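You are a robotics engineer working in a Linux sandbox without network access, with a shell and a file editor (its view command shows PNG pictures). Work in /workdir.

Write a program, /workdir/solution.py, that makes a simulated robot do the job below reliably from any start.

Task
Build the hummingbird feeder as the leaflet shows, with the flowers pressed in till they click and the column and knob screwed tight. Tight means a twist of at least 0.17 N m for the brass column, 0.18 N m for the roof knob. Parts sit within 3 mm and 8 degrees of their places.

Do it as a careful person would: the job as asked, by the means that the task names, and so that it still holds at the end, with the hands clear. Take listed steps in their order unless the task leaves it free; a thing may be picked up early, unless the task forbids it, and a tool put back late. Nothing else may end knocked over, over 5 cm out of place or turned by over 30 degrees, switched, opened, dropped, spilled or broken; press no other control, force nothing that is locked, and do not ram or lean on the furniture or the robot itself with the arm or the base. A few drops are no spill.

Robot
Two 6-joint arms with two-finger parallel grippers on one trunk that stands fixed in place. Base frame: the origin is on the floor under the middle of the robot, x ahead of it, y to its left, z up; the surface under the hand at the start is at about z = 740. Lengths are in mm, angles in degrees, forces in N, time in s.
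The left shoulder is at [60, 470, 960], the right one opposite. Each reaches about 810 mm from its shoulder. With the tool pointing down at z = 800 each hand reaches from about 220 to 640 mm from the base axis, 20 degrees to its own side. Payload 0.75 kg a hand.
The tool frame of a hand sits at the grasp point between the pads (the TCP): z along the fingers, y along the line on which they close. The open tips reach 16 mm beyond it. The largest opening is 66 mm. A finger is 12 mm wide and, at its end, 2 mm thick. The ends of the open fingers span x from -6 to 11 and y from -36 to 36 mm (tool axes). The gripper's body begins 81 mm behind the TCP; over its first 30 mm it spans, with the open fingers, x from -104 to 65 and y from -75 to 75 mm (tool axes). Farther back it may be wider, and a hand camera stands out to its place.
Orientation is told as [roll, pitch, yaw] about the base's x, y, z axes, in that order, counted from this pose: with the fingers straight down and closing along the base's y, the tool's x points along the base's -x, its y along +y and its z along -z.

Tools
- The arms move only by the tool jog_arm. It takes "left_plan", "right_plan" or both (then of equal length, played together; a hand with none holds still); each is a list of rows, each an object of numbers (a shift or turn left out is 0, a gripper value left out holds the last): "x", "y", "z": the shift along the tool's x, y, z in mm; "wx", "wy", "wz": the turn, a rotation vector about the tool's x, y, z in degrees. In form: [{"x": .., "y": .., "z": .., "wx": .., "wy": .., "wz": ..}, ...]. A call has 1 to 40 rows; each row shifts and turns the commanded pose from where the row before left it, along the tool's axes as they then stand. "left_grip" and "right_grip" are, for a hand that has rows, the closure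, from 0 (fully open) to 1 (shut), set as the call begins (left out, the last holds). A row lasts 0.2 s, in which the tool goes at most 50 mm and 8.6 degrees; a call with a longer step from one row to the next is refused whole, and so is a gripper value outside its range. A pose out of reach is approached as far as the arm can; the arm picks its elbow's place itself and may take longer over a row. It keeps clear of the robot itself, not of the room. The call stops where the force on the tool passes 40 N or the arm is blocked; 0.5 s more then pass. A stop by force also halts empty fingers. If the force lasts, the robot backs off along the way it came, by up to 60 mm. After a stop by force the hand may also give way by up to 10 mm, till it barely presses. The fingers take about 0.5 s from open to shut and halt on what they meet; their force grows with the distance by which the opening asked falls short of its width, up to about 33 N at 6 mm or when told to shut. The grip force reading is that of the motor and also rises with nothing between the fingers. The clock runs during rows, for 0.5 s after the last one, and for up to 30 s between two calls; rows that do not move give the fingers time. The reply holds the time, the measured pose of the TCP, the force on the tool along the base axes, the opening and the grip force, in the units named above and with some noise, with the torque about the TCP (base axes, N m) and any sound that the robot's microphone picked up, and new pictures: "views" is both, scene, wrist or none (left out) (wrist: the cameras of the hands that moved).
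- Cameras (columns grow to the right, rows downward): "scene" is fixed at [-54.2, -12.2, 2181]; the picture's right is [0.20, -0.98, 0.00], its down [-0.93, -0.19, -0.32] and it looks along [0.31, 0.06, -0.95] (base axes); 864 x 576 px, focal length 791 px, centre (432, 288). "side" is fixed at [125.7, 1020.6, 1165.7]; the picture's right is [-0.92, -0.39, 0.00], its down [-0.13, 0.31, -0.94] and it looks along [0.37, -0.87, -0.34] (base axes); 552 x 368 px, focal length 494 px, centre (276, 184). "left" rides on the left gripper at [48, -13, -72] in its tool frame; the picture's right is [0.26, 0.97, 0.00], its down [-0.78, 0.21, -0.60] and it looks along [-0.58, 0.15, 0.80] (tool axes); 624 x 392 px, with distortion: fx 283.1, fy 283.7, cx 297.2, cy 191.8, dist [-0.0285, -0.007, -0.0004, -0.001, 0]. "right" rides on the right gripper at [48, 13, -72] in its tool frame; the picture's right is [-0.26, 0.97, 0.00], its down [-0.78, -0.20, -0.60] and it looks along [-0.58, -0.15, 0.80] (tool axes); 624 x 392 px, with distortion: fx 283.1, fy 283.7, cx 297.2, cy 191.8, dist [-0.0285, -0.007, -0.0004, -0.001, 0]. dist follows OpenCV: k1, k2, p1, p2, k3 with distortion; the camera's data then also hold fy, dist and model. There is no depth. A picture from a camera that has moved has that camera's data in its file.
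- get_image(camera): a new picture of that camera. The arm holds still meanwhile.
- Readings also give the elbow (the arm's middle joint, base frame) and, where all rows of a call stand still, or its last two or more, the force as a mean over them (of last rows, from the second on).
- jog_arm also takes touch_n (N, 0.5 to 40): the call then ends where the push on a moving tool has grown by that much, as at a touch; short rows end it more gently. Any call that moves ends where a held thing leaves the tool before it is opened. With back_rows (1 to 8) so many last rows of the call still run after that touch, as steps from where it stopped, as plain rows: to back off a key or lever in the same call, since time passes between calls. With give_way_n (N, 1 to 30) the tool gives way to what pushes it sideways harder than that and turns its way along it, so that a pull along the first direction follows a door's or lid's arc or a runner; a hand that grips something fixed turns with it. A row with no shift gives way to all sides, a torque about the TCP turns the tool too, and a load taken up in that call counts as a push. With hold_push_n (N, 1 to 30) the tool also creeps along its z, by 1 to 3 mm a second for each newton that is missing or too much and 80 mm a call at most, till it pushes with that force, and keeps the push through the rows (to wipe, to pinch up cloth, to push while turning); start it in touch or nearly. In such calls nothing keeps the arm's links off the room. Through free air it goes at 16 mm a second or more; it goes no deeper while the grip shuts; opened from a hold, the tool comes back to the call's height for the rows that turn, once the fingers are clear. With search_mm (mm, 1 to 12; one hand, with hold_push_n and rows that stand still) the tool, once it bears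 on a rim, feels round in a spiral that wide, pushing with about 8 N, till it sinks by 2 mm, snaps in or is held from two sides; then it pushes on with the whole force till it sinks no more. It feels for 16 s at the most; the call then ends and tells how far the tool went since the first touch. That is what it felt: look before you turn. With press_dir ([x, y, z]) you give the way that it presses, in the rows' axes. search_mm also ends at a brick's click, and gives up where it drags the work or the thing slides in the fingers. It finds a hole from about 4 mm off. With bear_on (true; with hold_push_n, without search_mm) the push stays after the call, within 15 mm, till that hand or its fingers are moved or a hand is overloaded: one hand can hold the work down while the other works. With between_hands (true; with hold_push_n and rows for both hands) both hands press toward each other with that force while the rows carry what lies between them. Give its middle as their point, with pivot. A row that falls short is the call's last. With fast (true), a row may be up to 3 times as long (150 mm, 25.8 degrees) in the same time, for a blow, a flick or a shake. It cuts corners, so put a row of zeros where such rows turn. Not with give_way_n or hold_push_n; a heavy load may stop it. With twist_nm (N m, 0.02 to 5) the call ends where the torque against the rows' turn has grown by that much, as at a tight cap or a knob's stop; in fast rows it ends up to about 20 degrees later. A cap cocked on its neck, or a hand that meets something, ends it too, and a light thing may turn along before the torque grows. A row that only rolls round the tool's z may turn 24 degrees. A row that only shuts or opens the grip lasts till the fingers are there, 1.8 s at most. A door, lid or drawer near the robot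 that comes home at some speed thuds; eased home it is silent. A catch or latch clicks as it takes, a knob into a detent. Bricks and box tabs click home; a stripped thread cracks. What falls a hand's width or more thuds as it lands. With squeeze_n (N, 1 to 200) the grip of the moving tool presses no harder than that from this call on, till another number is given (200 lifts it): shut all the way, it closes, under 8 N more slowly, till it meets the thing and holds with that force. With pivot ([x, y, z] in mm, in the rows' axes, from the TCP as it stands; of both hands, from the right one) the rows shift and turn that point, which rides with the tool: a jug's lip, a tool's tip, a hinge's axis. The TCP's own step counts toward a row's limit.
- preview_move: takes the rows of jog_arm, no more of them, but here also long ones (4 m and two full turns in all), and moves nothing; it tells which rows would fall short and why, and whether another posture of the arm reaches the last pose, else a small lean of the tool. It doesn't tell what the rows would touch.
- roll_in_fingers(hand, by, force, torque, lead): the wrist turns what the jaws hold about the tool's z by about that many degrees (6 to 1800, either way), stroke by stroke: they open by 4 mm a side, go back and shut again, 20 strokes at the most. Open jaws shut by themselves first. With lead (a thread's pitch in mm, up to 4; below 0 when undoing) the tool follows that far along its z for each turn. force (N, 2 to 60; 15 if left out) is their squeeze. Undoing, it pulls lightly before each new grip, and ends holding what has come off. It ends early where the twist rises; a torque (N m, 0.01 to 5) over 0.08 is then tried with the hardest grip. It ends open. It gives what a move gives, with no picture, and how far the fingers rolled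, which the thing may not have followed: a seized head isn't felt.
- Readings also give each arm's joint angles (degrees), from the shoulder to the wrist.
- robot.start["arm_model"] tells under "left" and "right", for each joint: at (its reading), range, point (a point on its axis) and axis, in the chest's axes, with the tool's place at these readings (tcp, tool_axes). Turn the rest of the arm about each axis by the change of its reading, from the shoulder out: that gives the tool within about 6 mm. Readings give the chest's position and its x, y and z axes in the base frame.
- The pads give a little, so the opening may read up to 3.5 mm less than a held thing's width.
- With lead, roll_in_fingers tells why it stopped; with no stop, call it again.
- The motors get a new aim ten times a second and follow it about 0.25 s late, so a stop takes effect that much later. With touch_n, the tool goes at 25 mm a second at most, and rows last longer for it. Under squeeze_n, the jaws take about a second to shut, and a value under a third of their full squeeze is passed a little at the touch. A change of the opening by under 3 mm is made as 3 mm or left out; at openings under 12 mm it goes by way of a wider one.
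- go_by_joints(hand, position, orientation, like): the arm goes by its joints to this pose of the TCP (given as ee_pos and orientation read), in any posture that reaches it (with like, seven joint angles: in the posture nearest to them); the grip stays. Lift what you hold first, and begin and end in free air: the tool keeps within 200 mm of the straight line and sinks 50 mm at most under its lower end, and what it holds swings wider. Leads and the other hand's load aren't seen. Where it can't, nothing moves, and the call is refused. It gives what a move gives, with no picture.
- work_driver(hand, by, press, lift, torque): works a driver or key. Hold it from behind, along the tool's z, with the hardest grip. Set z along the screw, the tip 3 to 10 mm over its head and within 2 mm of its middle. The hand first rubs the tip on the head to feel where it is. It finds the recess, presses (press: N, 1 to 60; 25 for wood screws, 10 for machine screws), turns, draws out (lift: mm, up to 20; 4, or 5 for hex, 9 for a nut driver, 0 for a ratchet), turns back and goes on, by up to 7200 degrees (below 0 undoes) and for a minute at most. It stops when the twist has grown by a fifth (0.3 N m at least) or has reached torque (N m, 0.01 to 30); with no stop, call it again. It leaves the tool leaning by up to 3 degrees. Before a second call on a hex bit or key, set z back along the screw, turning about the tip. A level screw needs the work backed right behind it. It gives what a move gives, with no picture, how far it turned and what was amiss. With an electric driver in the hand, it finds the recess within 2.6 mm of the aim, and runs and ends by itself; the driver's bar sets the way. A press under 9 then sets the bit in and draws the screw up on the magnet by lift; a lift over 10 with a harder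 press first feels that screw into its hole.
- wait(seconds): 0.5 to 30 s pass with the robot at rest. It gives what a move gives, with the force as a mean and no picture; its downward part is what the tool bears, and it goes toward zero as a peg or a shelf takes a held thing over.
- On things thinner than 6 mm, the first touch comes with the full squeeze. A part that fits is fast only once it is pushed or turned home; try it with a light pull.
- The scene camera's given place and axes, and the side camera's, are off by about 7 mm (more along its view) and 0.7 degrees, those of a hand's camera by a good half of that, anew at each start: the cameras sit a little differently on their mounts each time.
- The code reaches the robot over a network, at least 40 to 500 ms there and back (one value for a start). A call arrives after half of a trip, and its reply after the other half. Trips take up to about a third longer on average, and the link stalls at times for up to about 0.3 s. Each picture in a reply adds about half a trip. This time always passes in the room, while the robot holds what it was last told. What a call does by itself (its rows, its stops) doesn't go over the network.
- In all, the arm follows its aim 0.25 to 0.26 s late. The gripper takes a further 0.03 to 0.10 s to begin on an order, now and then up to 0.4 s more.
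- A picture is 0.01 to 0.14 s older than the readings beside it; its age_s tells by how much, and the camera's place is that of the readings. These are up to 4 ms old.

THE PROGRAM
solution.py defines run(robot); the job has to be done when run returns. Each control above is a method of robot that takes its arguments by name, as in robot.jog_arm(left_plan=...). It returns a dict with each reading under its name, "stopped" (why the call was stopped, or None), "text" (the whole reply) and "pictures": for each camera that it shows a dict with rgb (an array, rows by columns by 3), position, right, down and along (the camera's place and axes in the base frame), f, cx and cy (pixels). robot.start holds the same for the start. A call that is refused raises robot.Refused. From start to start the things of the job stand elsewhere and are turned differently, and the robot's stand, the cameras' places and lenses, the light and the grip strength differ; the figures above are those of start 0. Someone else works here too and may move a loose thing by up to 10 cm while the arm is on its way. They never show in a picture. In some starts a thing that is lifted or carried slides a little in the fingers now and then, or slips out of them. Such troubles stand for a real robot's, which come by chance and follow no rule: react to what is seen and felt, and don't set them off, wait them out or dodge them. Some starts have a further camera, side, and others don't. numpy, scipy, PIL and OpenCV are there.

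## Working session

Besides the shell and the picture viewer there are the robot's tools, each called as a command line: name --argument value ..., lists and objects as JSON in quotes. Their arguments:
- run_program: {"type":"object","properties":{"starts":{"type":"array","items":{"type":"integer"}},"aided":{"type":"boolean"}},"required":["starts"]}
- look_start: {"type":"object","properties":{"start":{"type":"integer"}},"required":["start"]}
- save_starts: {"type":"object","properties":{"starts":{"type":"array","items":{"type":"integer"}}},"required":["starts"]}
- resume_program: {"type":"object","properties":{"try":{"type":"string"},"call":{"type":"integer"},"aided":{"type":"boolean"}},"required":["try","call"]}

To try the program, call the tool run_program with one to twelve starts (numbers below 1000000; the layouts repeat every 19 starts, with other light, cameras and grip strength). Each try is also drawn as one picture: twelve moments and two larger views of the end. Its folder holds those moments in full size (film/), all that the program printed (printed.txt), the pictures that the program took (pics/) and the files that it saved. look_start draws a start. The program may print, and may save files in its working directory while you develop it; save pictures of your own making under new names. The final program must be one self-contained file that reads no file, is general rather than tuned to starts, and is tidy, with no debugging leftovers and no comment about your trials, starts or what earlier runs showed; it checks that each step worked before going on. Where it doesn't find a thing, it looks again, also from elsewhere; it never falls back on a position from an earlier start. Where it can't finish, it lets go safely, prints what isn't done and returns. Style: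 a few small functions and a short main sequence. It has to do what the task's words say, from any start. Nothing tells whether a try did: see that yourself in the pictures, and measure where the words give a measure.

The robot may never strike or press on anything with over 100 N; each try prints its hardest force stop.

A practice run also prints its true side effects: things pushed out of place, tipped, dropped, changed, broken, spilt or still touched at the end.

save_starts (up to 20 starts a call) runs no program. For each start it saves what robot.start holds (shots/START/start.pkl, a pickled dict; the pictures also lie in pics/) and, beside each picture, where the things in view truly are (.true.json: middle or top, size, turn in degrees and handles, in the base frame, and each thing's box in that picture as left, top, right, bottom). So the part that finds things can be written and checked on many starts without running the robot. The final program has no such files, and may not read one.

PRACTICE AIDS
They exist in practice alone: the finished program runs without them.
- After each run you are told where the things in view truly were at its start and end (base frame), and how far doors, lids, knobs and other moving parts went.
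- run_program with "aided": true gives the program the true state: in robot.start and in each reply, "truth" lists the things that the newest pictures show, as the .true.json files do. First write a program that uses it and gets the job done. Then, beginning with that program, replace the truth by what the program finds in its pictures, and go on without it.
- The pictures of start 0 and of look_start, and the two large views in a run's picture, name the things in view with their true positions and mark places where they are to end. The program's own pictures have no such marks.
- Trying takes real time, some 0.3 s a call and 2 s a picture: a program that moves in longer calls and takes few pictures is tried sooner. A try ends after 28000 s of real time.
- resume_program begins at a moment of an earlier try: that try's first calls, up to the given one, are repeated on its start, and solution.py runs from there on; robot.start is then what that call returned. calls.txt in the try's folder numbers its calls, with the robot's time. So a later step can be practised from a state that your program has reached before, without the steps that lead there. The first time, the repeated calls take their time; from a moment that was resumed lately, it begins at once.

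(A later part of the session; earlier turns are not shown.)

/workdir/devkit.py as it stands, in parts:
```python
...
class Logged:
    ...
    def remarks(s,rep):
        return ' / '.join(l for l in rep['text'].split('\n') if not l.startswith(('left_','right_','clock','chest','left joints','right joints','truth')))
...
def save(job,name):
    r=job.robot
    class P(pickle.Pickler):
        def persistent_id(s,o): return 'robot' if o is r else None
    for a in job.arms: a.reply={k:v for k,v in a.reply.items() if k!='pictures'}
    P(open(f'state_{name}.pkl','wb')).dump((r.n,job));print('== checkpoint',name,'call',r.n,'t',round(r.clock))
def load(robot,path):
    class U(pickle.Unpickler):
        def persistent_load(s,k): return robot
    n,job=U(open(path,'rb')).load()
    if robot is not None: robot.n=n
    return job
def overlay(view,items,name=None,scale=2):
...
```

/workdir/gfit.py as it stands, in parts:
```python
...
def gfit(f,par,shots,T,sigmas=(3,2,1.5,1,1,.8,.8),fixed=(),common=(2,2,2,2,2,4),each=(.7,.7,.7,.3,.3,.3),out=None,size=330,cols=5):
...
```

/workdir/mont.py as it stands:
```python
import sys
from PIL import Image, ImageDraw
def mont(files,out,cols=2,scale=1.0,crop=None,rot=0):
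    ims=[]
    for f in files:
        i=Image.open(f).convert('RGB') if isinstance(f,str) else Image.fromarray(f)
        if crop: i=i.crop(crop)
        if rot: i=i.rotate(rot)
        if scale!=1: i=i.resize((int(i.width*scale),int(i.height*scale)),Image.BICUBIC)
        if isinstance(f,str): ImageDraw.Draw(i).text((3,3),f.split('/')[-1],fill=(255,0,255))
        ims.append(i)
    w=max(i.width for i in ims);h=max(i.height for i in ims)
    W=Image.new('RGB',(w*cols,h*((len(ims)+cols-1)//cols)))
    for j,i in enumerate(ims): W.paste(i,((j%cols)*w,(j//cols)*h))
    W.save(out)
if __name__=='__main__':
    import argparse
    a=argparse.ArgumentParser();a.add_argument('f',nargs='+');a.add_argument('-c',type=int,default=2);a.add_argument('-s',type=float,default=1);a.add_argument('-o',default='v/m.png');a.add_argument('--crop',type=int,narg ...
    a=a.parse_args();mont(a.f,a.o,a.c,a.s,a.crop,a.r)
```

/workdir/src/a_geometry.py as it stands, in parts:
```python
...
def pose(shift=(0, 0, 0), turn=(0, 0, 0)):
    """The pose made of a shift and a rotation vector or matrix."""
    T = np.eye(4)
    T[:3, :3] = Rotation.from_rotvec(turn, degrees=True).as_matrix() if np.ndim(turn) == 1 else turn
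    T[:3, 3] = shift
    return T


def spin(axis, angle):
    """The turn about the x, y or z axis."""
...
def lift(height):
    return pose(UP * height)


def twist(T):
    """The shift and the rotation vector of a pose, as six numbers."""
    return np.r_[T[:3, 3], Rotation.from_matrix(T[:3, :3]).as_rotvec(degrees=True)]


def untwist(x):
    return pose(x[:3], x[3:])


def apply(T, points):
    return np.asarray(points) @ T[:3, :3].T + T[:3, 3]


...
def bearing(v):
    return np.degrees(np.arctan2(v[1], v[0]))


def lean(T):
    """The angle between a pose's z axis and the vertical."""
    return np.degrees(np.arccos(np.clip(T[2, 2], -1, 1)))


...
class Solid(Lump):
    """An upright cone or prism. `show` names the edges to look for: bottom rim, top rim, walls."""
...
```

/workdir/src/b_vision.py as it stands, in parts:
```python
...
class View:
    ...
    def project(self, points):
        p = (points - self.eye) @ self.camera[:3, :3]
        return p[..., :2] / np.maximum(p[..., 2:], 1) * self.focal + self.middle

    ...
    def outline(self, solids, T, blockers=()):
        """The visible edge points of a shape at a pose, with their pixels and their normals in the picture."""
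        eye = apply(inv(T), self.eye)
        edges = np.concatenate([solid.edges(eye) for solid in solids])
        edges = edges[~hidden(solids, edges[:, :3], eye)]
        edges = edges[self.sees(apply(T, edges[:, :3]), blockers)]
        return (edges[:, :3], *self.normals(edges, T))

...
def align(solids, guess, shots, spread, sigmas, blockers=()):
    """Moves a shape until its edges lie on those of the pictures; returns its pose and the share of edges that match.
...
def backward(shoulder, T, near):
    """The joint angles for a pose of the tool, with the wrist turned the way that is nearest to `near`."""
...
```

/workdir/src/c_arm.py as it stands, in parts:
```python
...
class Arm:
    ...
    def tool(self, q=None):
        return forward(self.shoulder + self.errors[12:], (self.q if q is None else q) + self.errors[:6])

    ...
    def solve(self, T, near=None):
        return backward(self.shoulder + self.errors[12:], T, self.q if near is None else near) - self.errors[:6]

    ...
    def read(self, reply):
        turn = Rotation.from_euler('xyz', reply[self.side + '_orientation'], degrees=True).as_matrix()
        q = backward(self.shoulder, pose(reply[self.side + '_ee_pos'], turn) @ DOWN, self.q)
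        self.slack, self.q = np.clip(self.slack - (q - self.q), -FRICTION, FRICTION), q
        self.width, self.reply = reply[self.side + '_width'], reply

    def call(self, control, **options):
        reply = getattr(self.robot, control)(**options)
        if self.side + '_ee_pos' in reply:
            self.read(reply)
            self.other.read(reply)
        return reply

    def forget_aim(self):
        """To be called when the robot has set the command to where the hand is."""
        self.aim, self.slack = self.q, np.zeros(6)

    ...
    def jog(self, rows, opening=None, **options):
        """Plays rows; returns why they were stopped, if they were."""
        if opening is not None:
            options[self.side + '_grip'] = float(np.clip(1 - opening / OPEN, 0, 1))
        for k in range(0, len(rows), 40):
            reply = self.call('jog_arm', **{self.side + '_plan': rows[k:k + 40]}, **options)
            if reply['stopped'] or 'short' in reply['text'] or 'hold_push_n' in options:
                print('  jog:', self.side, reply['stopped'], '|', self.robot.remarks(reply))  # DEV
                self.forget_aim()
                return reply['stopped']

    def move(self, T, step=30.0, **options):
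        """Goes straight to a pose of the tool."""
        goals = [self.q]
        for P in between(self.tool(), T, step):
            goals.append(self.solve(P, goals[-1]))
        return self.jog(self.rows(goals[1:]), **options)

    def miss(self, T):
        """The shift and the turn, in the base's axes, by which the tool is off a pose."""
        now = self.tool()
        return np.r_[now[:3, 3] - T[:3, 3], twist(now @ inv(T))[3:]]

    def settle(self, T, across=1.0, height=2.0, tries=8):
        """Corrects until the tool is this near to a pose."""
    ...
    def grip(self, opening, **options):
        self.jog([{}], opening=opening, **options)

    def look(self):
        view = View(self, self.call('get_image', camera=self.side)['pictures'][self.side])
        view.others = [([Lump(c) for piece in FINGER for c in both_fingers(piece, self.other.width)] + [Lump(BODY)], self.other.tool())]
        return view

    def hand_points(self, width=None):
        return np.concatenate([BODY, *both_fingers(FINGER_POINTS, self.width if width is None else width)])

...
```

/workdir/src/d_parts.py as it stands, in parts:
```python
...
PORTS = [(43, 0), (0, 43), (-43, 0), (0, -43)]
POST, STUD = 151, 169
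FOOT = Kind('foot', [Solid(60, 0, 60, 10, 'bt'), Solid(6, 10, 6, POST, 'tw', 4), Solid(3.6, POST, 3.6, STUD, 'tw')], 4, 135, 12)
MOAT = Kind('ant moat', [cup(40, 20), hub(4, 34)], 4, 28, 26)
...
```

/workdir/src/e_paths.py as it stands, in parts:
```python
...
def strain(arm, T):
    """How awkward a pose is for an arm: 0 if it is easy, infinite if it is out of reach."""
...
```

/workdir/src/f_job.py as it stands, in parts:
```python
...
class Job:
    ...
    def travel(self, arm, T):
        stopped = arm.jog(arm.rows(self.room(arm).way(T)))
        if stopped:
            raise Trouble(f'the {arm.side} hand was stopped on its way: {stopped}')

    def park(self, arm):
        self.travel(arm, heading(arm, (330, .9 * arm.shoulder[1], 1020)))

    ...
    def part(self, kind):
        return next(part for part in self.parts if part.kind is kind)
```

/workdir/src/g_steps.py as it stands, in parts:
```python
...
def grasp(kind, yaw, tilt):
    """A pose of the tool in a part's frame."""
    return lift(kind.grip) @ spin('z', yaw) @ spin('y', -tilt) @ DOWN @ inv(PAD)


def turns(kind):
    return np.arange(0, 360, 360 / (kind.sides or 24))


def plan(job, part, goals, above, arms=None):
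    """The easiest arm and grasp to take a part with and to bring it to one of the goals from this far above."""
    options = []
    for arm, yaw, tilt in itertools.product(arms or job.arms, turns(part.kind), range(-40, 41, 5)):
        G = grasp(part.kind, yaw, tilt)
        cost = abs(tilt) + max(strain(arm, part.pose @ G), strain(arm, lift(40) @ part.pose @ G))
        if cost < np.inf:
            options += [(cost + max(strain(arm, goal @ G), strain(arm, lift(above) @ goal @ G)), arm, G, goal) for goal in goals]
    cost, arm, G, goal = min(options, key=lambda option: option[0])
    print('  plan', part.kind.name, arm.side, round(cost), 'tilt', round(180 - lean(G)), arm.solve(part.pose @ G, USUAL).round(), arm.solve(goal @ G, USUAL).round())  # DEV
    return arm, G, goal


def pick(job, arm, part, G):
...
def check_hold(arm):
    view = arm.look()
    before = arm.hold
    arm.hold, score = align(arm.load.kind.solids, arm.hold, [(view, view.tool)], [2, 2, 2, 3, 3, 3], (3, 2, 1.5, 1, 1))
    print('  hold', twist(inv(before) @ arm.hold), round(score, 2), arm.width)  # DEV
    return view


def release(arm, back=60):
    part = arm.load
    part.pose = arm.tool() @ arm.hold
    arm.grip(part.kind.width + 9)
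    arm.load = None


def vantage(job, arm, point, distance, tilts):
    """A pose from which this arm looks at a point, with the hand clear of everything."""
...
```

View /workdir/v/m.png

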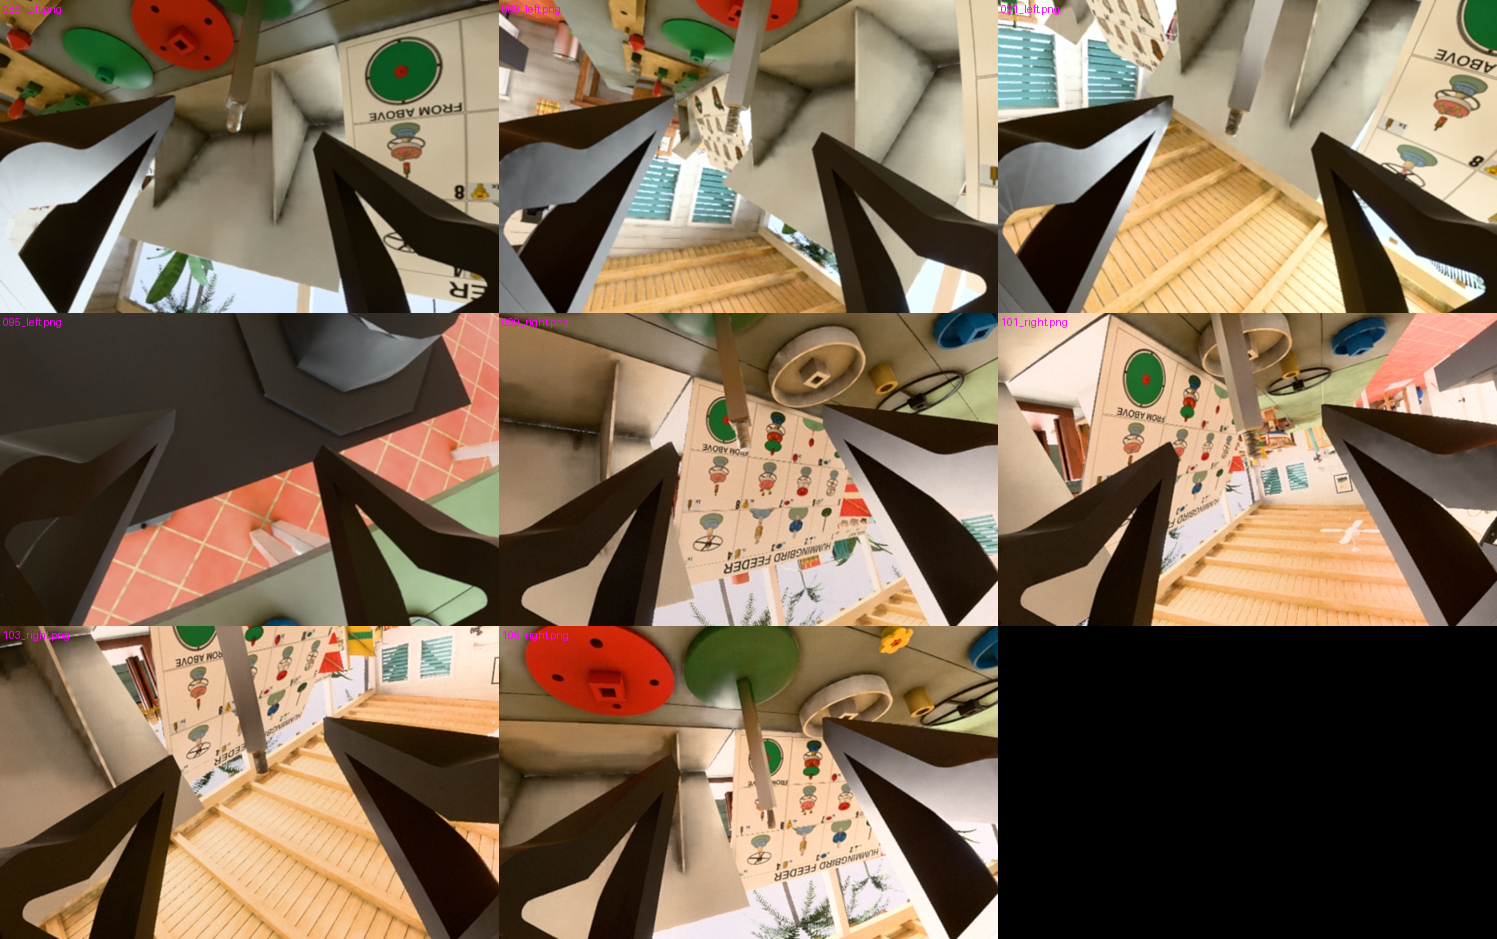

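```bash
cd /workdir; cat > t1.py <<'E'
from gfit import *
from g_steps import *
job=load(None,'runs/012_start0/state_foot.pkl')
for v,_ in job.shots: print(v.arm.side,v.q)
foot=job.part(FOOT);print(foot.pose)
shots=[s for i,s in enumerate(job.shots) if i!=3]
def f(a=6,h=151,r=3.6,H=169,R=60,t=10): return [Solid(R,0,R,t,'bt'),Solid(a,t,a,h,'tw',4),Solid(r,h,r,H,'tw')]
out=[]
T,par=gfit(f,dict(a=6,h=151,r=3.6,H=169,R=60,t=10),shots,foot.pose,out=out,each=(.3,.3,.3,.1,.1,.1),common=(2,2,2,.5,.5,4))
print(T)
ims=[]
for v,_ in shots:
    c=v.project(apply(T,[[0,0,152]]))[0];w=45;size=360;k=size/(2*w)
    im=cv2.warpAffine(v.rgb,np.array([[k,0,size/2-k*c[0]],[0,k,size/2-k*c[1]]]),(size,size),flags=cv2.INTER_CUBIC)
    X,U,N=v.outline(f(**par),T)
    for u in U: cv2.circle(im,tuple((((u-c)*k+size/2)*16).astype(int)),18,(0,255,255),-1,cv2.LINE_AA,4)
    ims.append(im)
mont.mont(ims,'v/m.png',4)
import pickle
s=pickle.load(open('shots/0/start.pkl','rb'));print([(j['at'],j['range']) for j in s['arm_model']['left']['joints']] if 'joints' in s['arm_model']['left'] else s['arm_model']['left'])
E
python3 t1.py
```

```text
left [-46.73  31.37  76.54   7.22  38.62   1.32]
left [-34.21  33.66  86.34 -63.54  37.01  95.8 ]
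left [ -46.59   36.26  106.97 -172.6    41.81 -179.17]
left [-46.6    3.28 119.89  -4.62  97.73  -9.  ]
right [48.12 35.42 69.49 -0.74 38.38  3.84]
right [ 35.52  37.48  79.61  65.66  34.69 -85.68]
right [ 47.4   38.46 103.44   0.53 -43.     2.01]
right [ 55.68  25.25  96.64 -34.03  24.11  51.92]Traceback (most recent call last):
  File "/workdir/t1.py", line 5, in <module>
    foot=job.part(FOOT);print(foot.pose)
  File "/workdir/src/f_job.py", line 39, in part
    return next(part for part in self.parts if part.kind is kind)
StopIteration
```

View /workdir/v/m.png

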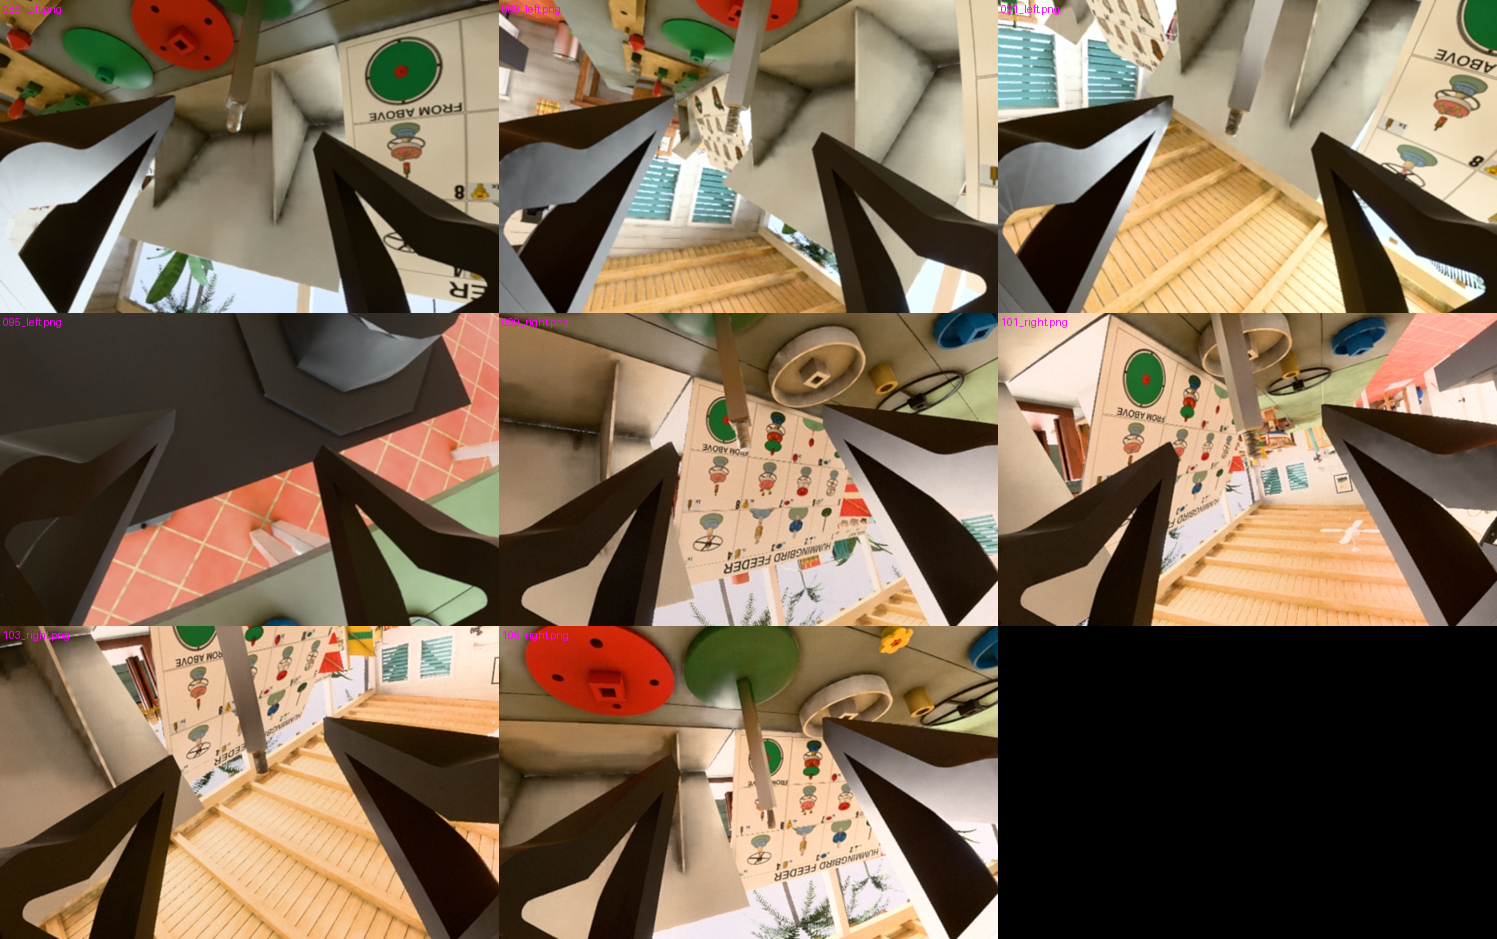

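```bash
cd /workdir; python3 - <<'E'
import re
s=open('devkit.py').read()
s=s.replace("def persistent_id(s,o): return 'robot' if o is r else None","def persistent_id(s,o): return 'robot' if o is r else o.name if type(o).__name__=='Kind' else None")
s=s.replace("        def persistent_load(s,k): return robot\n","        def persistent_load(s,k): return robot if k=='robot' else KN[k]\n")
s=s.replace("def load(robot,path):\n","def load(robot,path):\n    import d_parts as D\n    KN={k.name:k for k in vars(D).values() if isinstance(k,D.Kind)}\n")
s=s.replace("    if robot is not None: robot.n=n\n","    for p in job.parts: p.kind=KN[p.kind.name]\n    if robot is not None: robot.n=n\n")
open('devkit.py','w').write(s)
E
cat > t2.py <<'E'
from devkit import *
from g_steps import *
log=pickle.load(open('runs/004_start0/log.pkl','rb'))
for side in('left','right'):
  k=0
  for tag,r,c in log[::9]:
    if side+'_ee_pos' not in r: continue
    turn=Rotation.from_euler('xyz',r[side+'_orientation'],degrees=True).as_matrix()
    q=backward(np.array([60,470 if side=='left' else -470,960.]),pose(r[side+'_ee_pos'],turn)@DOWN,USUAL)
    if abs(q[3])>10 and k<2: print(side,q,r[side+'_joint angles']);k+=1
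E
python3 t2.py; python3 t1.py | tail -12
```

```text
left [-22.34   9.95 127.69 -11.38  31.49  20.8 ] [22.3, 10.0, 0.0, 127.6, 11.4, 31.6, -20.9]
left [-42.6   23.48  79.04 -12.11  78.33 -17.09] [42.6, 23.5, 0.0, 79.0, 12.1, 78.4, 17.0]
right [ 48.08  20.35 110.1  -33.64  36.7  -25.32] [48.1, 20.4, 0.0, 110.1, -33.7, 36.7, -25.4]
right [ 56.8   39.48  78.5  -22.08  62.9  115.49] [56.8, 39.5, 0.0, 78.4, -22.0, 62.9, 115.4]
right [ 47.4   38.46 103.44   0.53 -43.     2.01]
right [ 55.68  25.25  96.64 -34.03  24.11  51.92]
[[ -0.7    0.71  -0.   515.41]
 [ -0.71  -0.7   -0.    10.95]
 [ -0.     0.     1.   741.61]
 [  0.     0.     0.     1.  ]]
score 0.62 [-0.26 -0.02 -1.04 -0.04  0.06  0.01] a=6.06(0.01) h=152.30(0.22) r=3.64(0.02) H=169.64(0.22) R=59.17(0.07) t=11.53(0.22)
[[ -0.7    0.71  -0.   515.58]
 [ -0.71  -0.7   -0.    11.15]
 [ -0.     0.     1.   740.57]
 [  0.     0.     0.     1.  ]]
{'at': [51.99, 17.26, 0.0, 76.17, 0.02, 87.28, 51.87], 'range': [[-175.0, 175.0], [-104.0, 70.0], [0.0, 0.0], [2.0, 178.0], [-175.0, 175.0], [-105.0, 126.0], [-175.0, 175.0]], 'point': [[60.0, 470.0, -48.1], [60.0, 470.0, 0.0], [60.0, 470.0, 0.0], [149.8, 355.1, 268.8], [272.8, 197.8, 256.9], [334.3, 119.1, 250.9], [333.5, 120.1, 146.2]], 'axis': [[0.0, 0.0, -1.0], [0.7879, 0.6159, 0.0], [0.0, 0.0, 0.0], [0.7879, 0.6159, 0.0], [-0.6148, 0.7864, 0.0598], [0.7878, 0.6159, -0.0003], [0.0078, -0.0095, 0.9999]], 'slides': [False, False, False, False, False, False, False], 'tcp': [332.8, 121.0, 51.2], 'tool_axes': [[-1.0, 0.0012, 0.0071], [0.0013, 1.0, 0.0095], [-0.007, 0.0095, -0.9999]]}
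```

View /workdir/v/m.png

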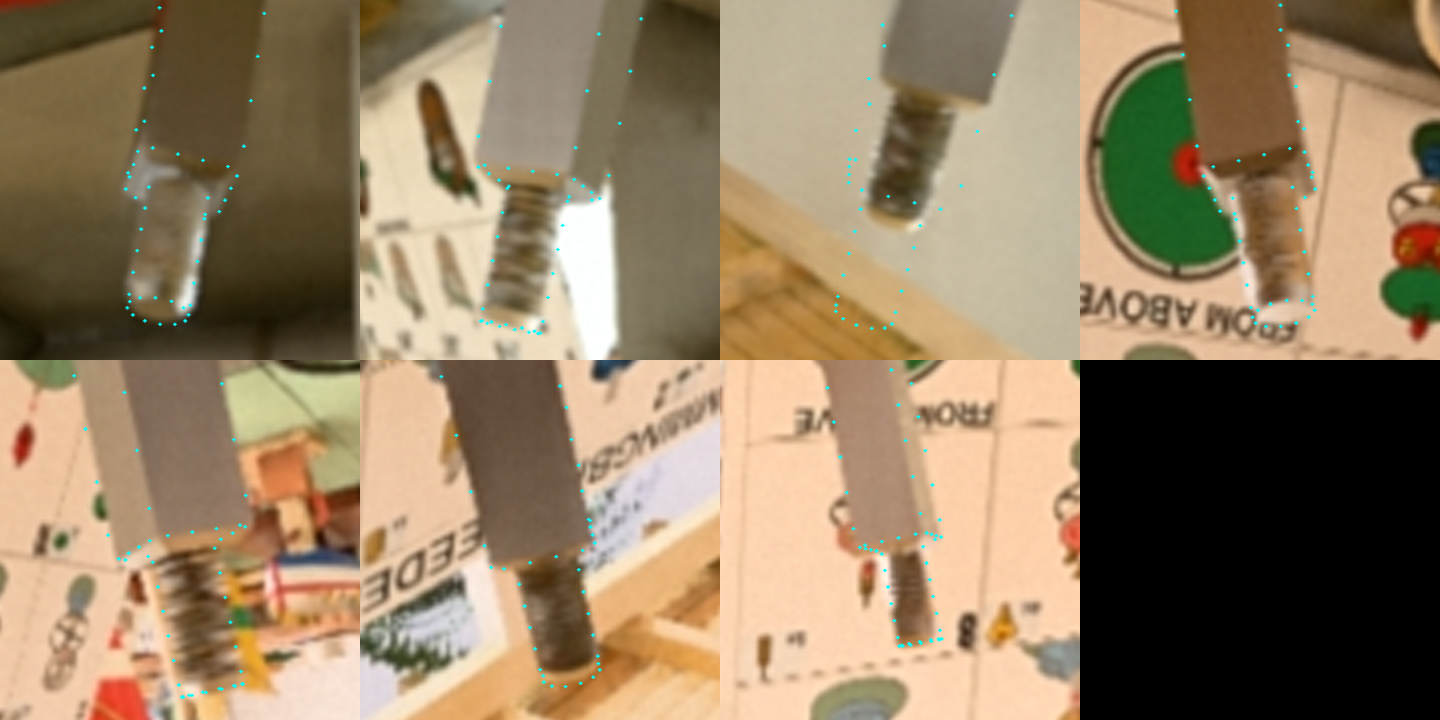

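```bash
cd /workdir; python3 - <<'E'
s=open('src/c_arm.py').read()
s=s.replace("""        q = backward(self.shoulder, pose(reply[self.side + '_ee_pos'], turn) @ DOWN, self.q)
""","""        rough = np.delete(reply[self.side + '_joint angles'], 2) * np.where([1, 0, 0, 1, 0, 1], -np.sign(self.shoulder[1]), 1)
        q = backward(self.shoulder, pose(reply[self.side + '_ee_pos'], turn) @ DOWN, rough)
""")
open('src/c_arm.py','w').write(s)
s=open('src/d_parts.py').read()
s=s.replace("POST, STUD = 151, 169","POST, STUD = 152, 169.5").replace("Solid(60, 0, 60, 10, 'bt'), Solid(6, 10, 6, POST","Solid(59.6, 0, 59.6, 11.5, 'bt'), Solid(6, 11.5, 6, POST")
open('src/d_parts.py','w').write(s)
E
cat > solution.py <<'E'
import sys
sys.path.insert(0,'/workdir')
from devkit import *
from g_steps import *
def tr(R,name): return [(t['centre'],t['yaw'],t['tilt']) for t in R.truth if name in t['name']]
def run(robot):
    R=Logged(robot);job=load(R,'/workdir/runs/012_start0/state_foot.pkl')
    L,Rt=job.arms;foot=job.part(FOOT)
    for a in job.arms: a.read(robot.start)
    foot.pose,s=align(FOOT.solids,foot.pose,job.shots[:2]+job.shots[4:],[3,3,3,.1,.1,4],(4,3,2,1.5,1,1));job.shots=[]
    job.travel(Rt,vantage(job,Rt,apply(foot.pose,[0,0,130]),150,[60]))
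    part=job.part(MOAT)
    arm,G,goal=plan(job,part,[foot.pose@lift(POST)@spin('z',a) for a in turns(MOAT)],35,[L])
    pick(job,arm,part,G)
    job.travel(arm,lift(40)@goal@G);job.shots.append(check_hold(arm))
    T=goal@inv(arm.hold)
    arm.settle(lift(28)@T,height=3);print('over',arm.miss(T));job.shots.append(Rt.look())
    arm.move(lift(6)@T,step=4);arm.settle(lift(6)@T,across=.6,height=2);print('on stud',arm.miss(T));job.shots.append(Rt.look())
    save(job,'stud')
    arm.jog([{}]*2,hold_push_n=5,search_mm=3,press_dir=(-arm.tool()[2,:3]).tolist())
    print('searched',arm.miss(T),arm.reply['clock'],R.remarks(arm.reply));job.shots.append(Rt.look());print(tr(R,'moat'),tr(R,'foot'))
    save(job,'searched')
E
```

```text
(no output)
```

resume_program --try "012_start0" --call 81 --aided true

```text
start 0: the program ran to its end; ended at 269 s after 46 calls; force stops 0; side effects: none; picture: runs/013_start0/film.png
truly, at the start (base frame, mm): feeder foot middle [535.0, 43.0, 824.0], turned -90.0 degrees; ant moat middle [390.0, 308.0, 757.0], turned -125.0 degrees; bamboo spacer middle [503.0, 305.0, 757.0], turned 70.0 degrees; perch ring middle [500.0, 472.0, 750.0], turned 92.0 degrees; nectar basin middle [546.0, 194.0, 754.0], turned -86.0 degrees; feeder cover middle [549.0, -109.0, 750.0], turned -86.0 degrees; feeder roof middle [538.0, -267.0, 757.0], turned -90.0 degrees; feeder flower middle [363.0, -202.0, 753.0], turned 90.0 degrees; feeder flower middle [428.0, 136.0, 753.0], turned 38.0 degrees; feeder flower middle [327.0, -88.0, 753.0], turned -63.0 degrees; feeder flower middle [404.0, 34.0, 753.0], turned -102.0 degrees; brass column middle [346.0, -154.0, 751.0], turned -180.0 degrees; roof knob middle [436.0, -325.0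, 763.0], turned 165.0 degrees; shaft cap middle [435.0, -441.0, 758.0], turned -90.0 degrees; crab trap leaflet middle [731.0, -157.0, 873.0], turned 90.0 degrees
truly, at the end (base frame, mm): feeder foot middle [514.0, 20.0, 824.0], turned -134.0 degrees; ant moat middle [390.0, 308.0, 757.0], turned -125.0 degrees; bamboo spacer middle [503.0, 305.0, 757.0], turned 70.0 degrees; perch ring middle [500.0, 472.0, 750.0], turned 92.0 degrees; nectar basin middle [546.0, 194.0, 754.0], turned -86.0 degrees; feeder cover middle [549.0, -109.0, 750.0], turned -86.0 degrees; feeder roof middle [538.0, -267.0, 757.0], turned -90.0 degrees; feeder flower middle [363.0, -202.0, 753.0], turned 90.0 degrees; feeder flower middle [428.0, 136.0, 753.0], turned 38.0 degrees; feeder flower middle [327.0, -88.0, 753.0], turned -63.0 degrees; feeder flower middle [404.0, 34.0, 753.0], turned -102.0 degrees; brass column middle [346.0, -154.0, 751.0], turned -180.0 degrees; roof knob middle [436.0, -325.0, 763.0], turned 165.0 degrees; crab trap leaflet middle [731.0, -157.0, 873.0], turned 90.0 degrees; shaft cap middle [435.0, -441.0, 758.0], turned -90.0 degrees; steel thumb nut middle [435.0, -511.0, 757.0], turned -90.0 degrees
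 left hand out of reach, approached as far as the arm can: row 1 (row 1: joint 4, 5 at its end (1 is at the shoulder); short by 25.0 mm and 8.0 degrees)
  jog: left None | left hand out of reach, approached as far as the arm can: row 1 (row 1: joint 4, 5 at its end (1 is at the shoulder); short by 25.0 mm and 8.0 degrees)
over [-311.69   97.42  -31.85   -0.59    0.71   98.17]
  jog: left None | left hand out of reach, approached as far as the arm can: row 2 (row 2: joint 4, 5 at its end (1 is at the shoulder); short by 5.0 mm and 1.0 degrees)
  jog: left None | left hand out of reach, approached as far as the arm can: row 1 (row 1: joint 4, 5 at its end (1 is at the shoulder); short by 24.0 mm and 8.0 degrees)
  jog: left None | left hand out of reach, approached as far as the arm can: row 1 (row 1: joint 4, 5 at its end (1 is at the shoulder); short by 26.0 mm and 8.0 degrees)
  jog: left None | left hand out of reach, approached as far as the arm can: row 1 (row 1: joint 4, 5 at its end (1 is at the shoulder); short by 26.0 mm and 8.0 degrees)
  jog: left None | left hand out of reach, approached as far as the arm can: row 1 (row 1: joint 4, 5 at its end (1 is at the shoulder); short by 26.0 mm and 8.0 degrees)
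  jog: left None | left hand out of reach, approached as far as the arm can: row 1 (row 1: joint 4, 5 at its end (1 is at the shoulder); short by 24.0 mm and 8.0 degrees)
  jog: left None | left hand out of reach, approached as far as the arm can: row 1 (row 1: joint 4, 5 at its end (1 is at the shoulder); short by 24.0 mm and 8.0 degrees)
  jog: left None | left hand out of reach, approached as far as the arm can: row 1 (row 1: joint 4, 5 at its end (1 is at the shoulder); short by 25.0 mm and 8.0 degrees)
  jog: left None | left hand out of reach, approached as far as the arm can: row 1 (row 1: joint 4, 5 at its end (1 is at the shoulder); short by 25.0 mm and 8.0 degrees)
on stud [-306.57   96.17  -34.3    -0.47    0.69   96.83]
== checkpoint stud call 125 t 255
  jog: left None | left hand out of reach, approached as far as the arm can: row 2 (row 2: joint 4 at its end (1 is at the shoulder); short by 0.0 mm and 0.0 degrees)
searched [-301.87   95.71  -78.37   -0.89    0.79   98.08] 268.4 left hand out of reach, approached as far as the arm can: row 2 (row 2: joint 4 at its end (1 is at the shoulder); short by 0.0 mm and 0.0 degrees)
[([390.0, 308.0, 757.0], -125.0, 0)] [([514.0, 20.0, 824.0], -134.0, 0)]
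== checkpoint searched call 127 t 268
```

```bash
cd /workdir; python3 - <<'E'
s=open('solution.py').read()
s=s.replace("    foot.pose,s=align","    L.call('go_by_joints',hand='left',position=[330,400,1020],orientation=[0,0,0],like=[10,0,0,90,0,90,10]);L.forget_aim();print(L.q)\n    foot.pose,s=align",1)
open('solution.py','w').write(s)
s=open('src/c_arm.py').read()
s=s.replace("print('  jog:', self.side, reply['stopped'], '|', self.robot.remarks(reply))  # DEV","print('  jog:', self.side, self.robot.remarks(reply)[:260])  # DEV")
open('src/c_arm.py','w').write(s)
E
```

```text
(no output)
```

resume_program --try "012_start0" --call 81 --aided true

```text
start 0: the program ran to its end; ended at 270 s after 35 calls; force stops 0; side effects: wfeeder moat is still touched; picture: runs/014_start0/film.png
truly, at the start (base frame, mm): feeder foot middle [535.0, 43.0, 824.0], turned -90.0 degrees; ant moat middle [390.0, 308.0, 757.0], turned -125.0 degrees; bamboo spacer middle [503.0, 305.0, 757.0], turned 70.0 degrees; perch ring middle [500.0, 472.0, 750.0], turned 92.0 degrees; nectar basin middle [546.0, 194.0, 754.0], turned -86.0 degrees; feeder cover middle [549.0, -109.0, 750.0], turned -86.0 degrees; feeder roof middle [538.0, -267.0, 757.0], turned -90.0 degrees; feeder flower middle [363.0, -202.0, 753.0], turned 90.0 degrees; feeder flower middle [428.0, 136.0, 753.0], turned 38.0 degrees; feeder flower middle [327.0, -88.0, 753.0], turned -63.0 degrees; feeder flower middle [404.0, 34.0, 753.0], turned -102.0 degrees; brass column middle [346.0, -154.0, 751.0], turned -180.0 degrees; roof knob middle [436.0, -325.0, 763.0], turned 165.0 degrees; shaft cap middle [435.0, -441.0, 758.0], turned -90.0 degrees; crab trap leaflet middle [731.0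, -157.0, 873.0], turned 90.0 degrees
truly, at the end (base frame, mm): feeder foot middle [514.0, 20.0, 824.0], turned -134.0 degrees; ant moat middle [514.0, 20.0, 842.0], turned 135.0 degrees; bamboo spacer middle [503.0, 305.0, 757.0], turned 70.0 degrees; perch ring middle [500.0, 472.0, 750.0], turned 92.0 degrees; nectar basin middle [546.0, 194.0, 754.0], turned -86.0 degrees; feeder cover middle [549.0, -109.0, 750.0], turned -86.0 degrees; feeder roof middle [538.0, -267.0, 757.0], turned -90.0 degrees; feeder flower middle [363.0, -202.0, 753.0], turned 90.0 degrees; feeder flower middle [428.0, 136.0, 753.0], turned 38.0 degrees; feeder flower middle [327.0, -88.0, 753.0], turned -63.0 degrees; feeder flower middle [404.0, 34.0, 753.0], turned -102.0 degrees; brass column middle [346.0, -154.0, 751.0], turned -180.0 degrees; roof knob middle [436.0, -325.0, 763.0], turned 165.0 degrees; crab trap leaflet middle [731.0, -157.0, 873.0], turned 90.0 degrees; hummingbird feeder leaflet middle [729.0, 267.0, 873.0], turned -90.0 degrees; shaft cap middle [435.0, -441.0, 758.0], turned -90.0 degrees
[-14.77 -14.67 114.13   0.24  80.81 -14.61]
  plan ant moat left 37 tilt 30 [ -44.   30.  115.   49.   50. -127.] [-47.  43.  54.   8.  54.   1.]
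  seen [ 0.75  0.66  0.08  0.41 -0.07 -1.83] 0.62
  gripped 25.1 [-0.21  0.06 -0.72  0.04 -0.01 -0.06]
  hold [-0.03 -0.27  0.26  0.78  1.46  2.4 ] 0.46 25.1
over [-0.32  0.13 26.01  0.26  0.4   0.09]
on stud [-0.25 -0.28  6.4  -0.26  0.2   0.15]
== checkpoint stud call 114 t 255
  jog: left 
searched [  0.88  -0.22 -67.03  -0.77   0.06   0.74] 268.8 
[([514.0, 20.0, 843.0], 135.0, 1)] [([514.0, 20.0, 824.0], -134.0, 0)]
== checkpoint searched call 116 t 269
```

```bash
cd /workdir; tail -12 runs/014_start0/calls.log | cut -c1-260; python3 mont.py $(ls runs/014_start0/pics/*.png | tail -4) -c 2 -s 1.1 -o v/m.png
```

```text
105 246.1 jog_arm {'left_plan': 1} | [513.2, 16.5, 944.2] [9.5, -25.0, -54.4] [3.4, -3.0, -1.7] [-0.01, -0.05, 0.02] 25.1 32.9 | None 
106 247.1 jog_arm {'left_plan': 1} | [512.9, 15.9, 947.8] [9.3, -25.4, -54.4] [4.3, -5.0, -0.9] [0.1, 0.08, 0.02] 25.1 33.0 | None 
107 247.1 get_image {'camera': 'right'} | None None None None None None | None taken
108 249.8 jog_arm {'left_plan': 6} | [511.9, 16.2, 926.5] [9.4, -26.1, -55.0] [3.3, -4.7, 1.2] [0.08, 0.13, 0.01] 25.1 32.9 | None 
109 250.9 jog_arm {'left_plan': 1} | [511.3, 15.8, 930.5] [9.4, -25.9, -55.0] [-4.6, 5.3, -2.3] [-0.1, -0.09, -0.02] 25.1 32.9 | None 
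110 251.9 jog_arm {'left_plan': 1} | [512.7, 15.6, 932.7] [9.5, -26.2, -55.0] [-6.0, 6.4, -1.8] [0.01, -0.03, 0.03] 25.1 32.4 | None 
111 253.0 jog_arm {'left_plan': 1} | [513.7, 14.6, 932.5] [9.6, -26.7, -55.1] [-0.5, 1.4, 0.1] [-0.01, 0.0, -0.05] 25.1 32.8 | None 
112 254.1 jog_arm {'left_plan': 1} | [513.3, 15.6, 930.0] [9.6, -26.1, -55.1] [-6.6, 8.6, -1.4] [-0.13, -0.06, -0.05] 25.1 33.5 | None 
113 255.2 jog_arm {'left_plan': 1} | [512.2, 14.9, 928.0] [9.1, -25.9, -54.8] [-5.6, 7.3, -2.0] [-0.07, -0.13, -0.01] 25.1 33.2 | None 
114 255.2 get_image {'camera': 'right'} | None None None None None None | None taken
115 268.8 jog_arm {'left_plan': 2, 'hold_push_n': 5, 'search_mm': 3, 'press_dir': [0.4796875304485077, -0.010487935673202217, 0.8773767015014284]} | [510.8, 13.1, 854.4] [8.6, -26.4, -55.4] [-2.9, -4.1, 2.9] [0.08, 0.16, 0.02] 25.1 33.0 | None 
116 268.8 get_image {'camera': 'right'} | None None None None None None | None taken
```

View /workdir/v/m.png

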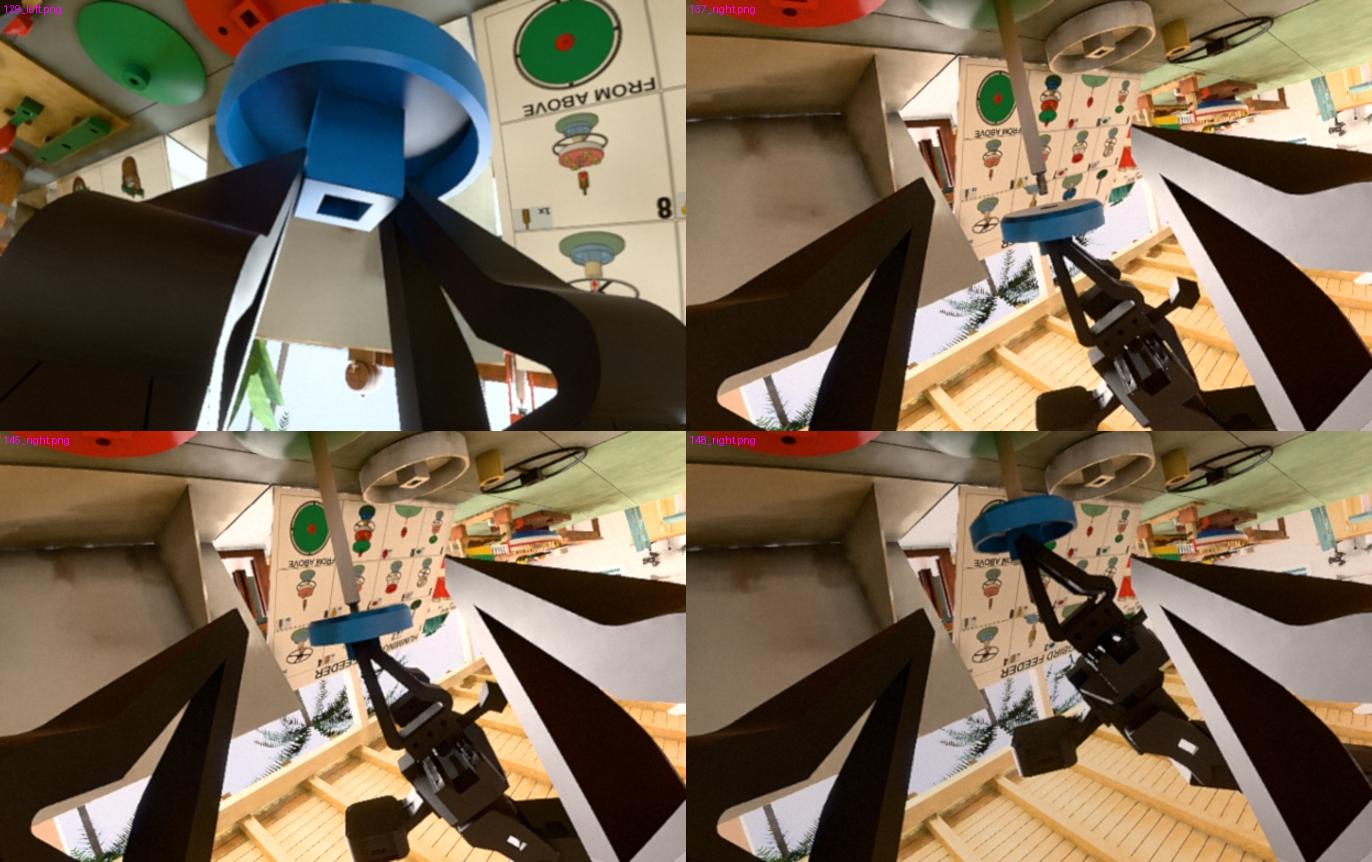

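```bash
cd /workdir
python3 - <<'E'
s=open('src/g_steps.py').read()
a=s.index('def plan(');b=s.index('def release(')
s=s[:a]+'''def plan(job, part, goals, above, arms=None, tilts=range(-40, 41, 5), best=0):
    """The easiest arm and grasp to take a part with and to bring it to one of the goals from this far above."""
    options = []
    for arm, yaw, tilt in itertools.product(arms or job.arms, turns(part.kind), tilts):
        G, start = grasp(part.kind, 0, tilt), part.pose @ spin('z', yaw)
        cost = abs(tilt - best) + max(strain(arm, start @ G), strain(arm, lift(40) @ start @ G))
        if cost < np.inf:
            options += [(cost + max(strain(arm, goal @ G), strain(arm, lift(above) @ goal @ G)), arm, G, start, goal) for goal in goals]
    cost, arm, G, part.pose, goal = min(options, key=lambda option: option[0])
    print('  plan', part.kind.name, arm.side, round(cost), 'tilt', round(180 - lean(G)), arm.solve(part.pose @ G, USUAL).round(), arm.solve(goal @ G, USUAL).round())  # DEV
    return arm, G, goal


def pick(job, arm, part, G):
    job.travel(arm, part.pose @ G @ lift(-65))
    view = arm.look()
    before = part.pose
    part.pose, score = align(part.kind.solids, part.pose, [(view, HERE)], [3, 3, .7, .3, .3, 4], (3, 2, 1.5, 1, 1))
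    T = part.pose @ G
    arm.move(T @ lift(-25), opening=part.kind.width + 9)
    arm.settle(T @ lift(-25), height=4)
    arm.move(T, step=8)
    arm.settle(T, height=1.5)
    arm.grip(0)
    print('  seen', twist(inv(before) @ part.pose), round(score, 2), 'gripped', arm.width, arm.miss(T)[:3])  # DEV
    arm.load, arm.hold = part, untwist(twist(inv(arm.tool()) @ T) * [1, 0, 1, 0, 1, 0]) @ inv(G)
    arm.move(lift(45) @ arm.tool())


def check_hold(arm):
    view = arm.look()
    before = arm.hold
    arm.hold, score = align(arm.load.kind.solids, arm.hold, [(view, view.tool)], [2, .3, 2, .4, 3, .4], (3, 2, 1.5, 1, 1))
    print('  hold', twist(inv(before) @ arm.hold), round(score, 2), arm.width)  # DEV
    return view


def press(arm, force, **options):
    """Presses straight down."""
    arm.jog([{}] * options.pop('rows', 2), hold_push_n=force, press_dir=(-arm.tool()[2, :3]).tolist(), **options)


'''+s[b:]
open('src/g_steps.py','w').write(s)
s=open('src/c_arm.py').read()
s=s.replace("print('  jog:', self.side, self.robot.remarks(reply)[:260])  # DEV","self.robot.remarks(reply) and print('  jog:', self.side, self.robot.remarks(reply)[:260])  # DEV")
open('src/c_arm.py','w').write(s)
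E
cat > solution.py <<'E'
import sys
sys.path.insert(0,'/workdir')
from devkit import *
from g_steps import *
def tr(R,name): return [(t['centre'],t['yaw'],t['tilt']) for t in R.truth if name in t['name']]
def finish(job,arm,level):
    foot=job.part(FOOT);part=arm.load
    now=inv(foot.pose)@arm.tool()@arm.hold
    P=apply(inv(arm.hold),arm.hand_points(part.kind.width+9));free=np.r_[P[(norm(P[:,:2],axis=1)<20)&(P[:,2]>60),2],999].min()
    low=max(level,STUD+6-free)
    if now[2,3]>low+3: arm.move(lift(low-now[2,3])@arm.tool(),step=6)
    print('  lowered from',now[2,3].round(1),'to',(inv(foot.pose)@arm.tool()@arm.hold)[:3,3],'low',round(low),arm.reply[arm.side+'_wrist_force'])
    release(arm);arm.move(arm.tool()@lift(-50));arm.move(lift(40)@arm.tool()@lift(-30),opening=66)
    part.pose=foot.pose@lift(level)@spin('z',90*round(bearing(now[:,0])/90))
    v=arm.other.look();job.shots.append(v);job.shots.append(arm.look());print('  true',tr(job.robot,part.kind.name),tr(job.robot,'foot'))
def run(robot):
    R=Logged(robot);job=load(R,'/workdir/runs/014_start0/state_searched.pkl');job.shots=[]
    L,Rt=job.arms;foot=job.part(FOOT)
    finish(job,L,12)
    for kind,level in((SPACER,46),(PERCH,80),(BASIN,100),(COVER,128)):
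        part=job.part(kind)
        arm,G,goal=plan(job,part,[foot.pose@lift(POST)@spin('z',a) for a in turns(kind)],35,best=30 if kind is SPACER else 0)
        if kind is COVER:
            job.park(Rt);job.travel(L,vantage(job,L,apply(foot.pose,[0,0,130]),150,[60]))
        pick(job,arm,part,G)
        job.travel(arm,lift(40)@goal@G);job.shots.append(check_hold(arm))
        T=goal@inv(arm.hold)
        arm.settle(lift(26)@T,height=3);job.shots.append(arm.other.look())
        arm.move(lift(6)@T,step=4);arm.settle(lift(6)@T,across=.8,height=3);print('  on stud',arm.miss(T))
        for k in range(3):
            t=R.clock;press(arm,5,search_mm=3);print('  searched',arm.miss(T),round(R.clock-t,1))
            if arm.miss(T)[2]<-8: break
        finish(job,arm,level)
        save(job,kind.name[:5])
E
```

```text
(no output)
```

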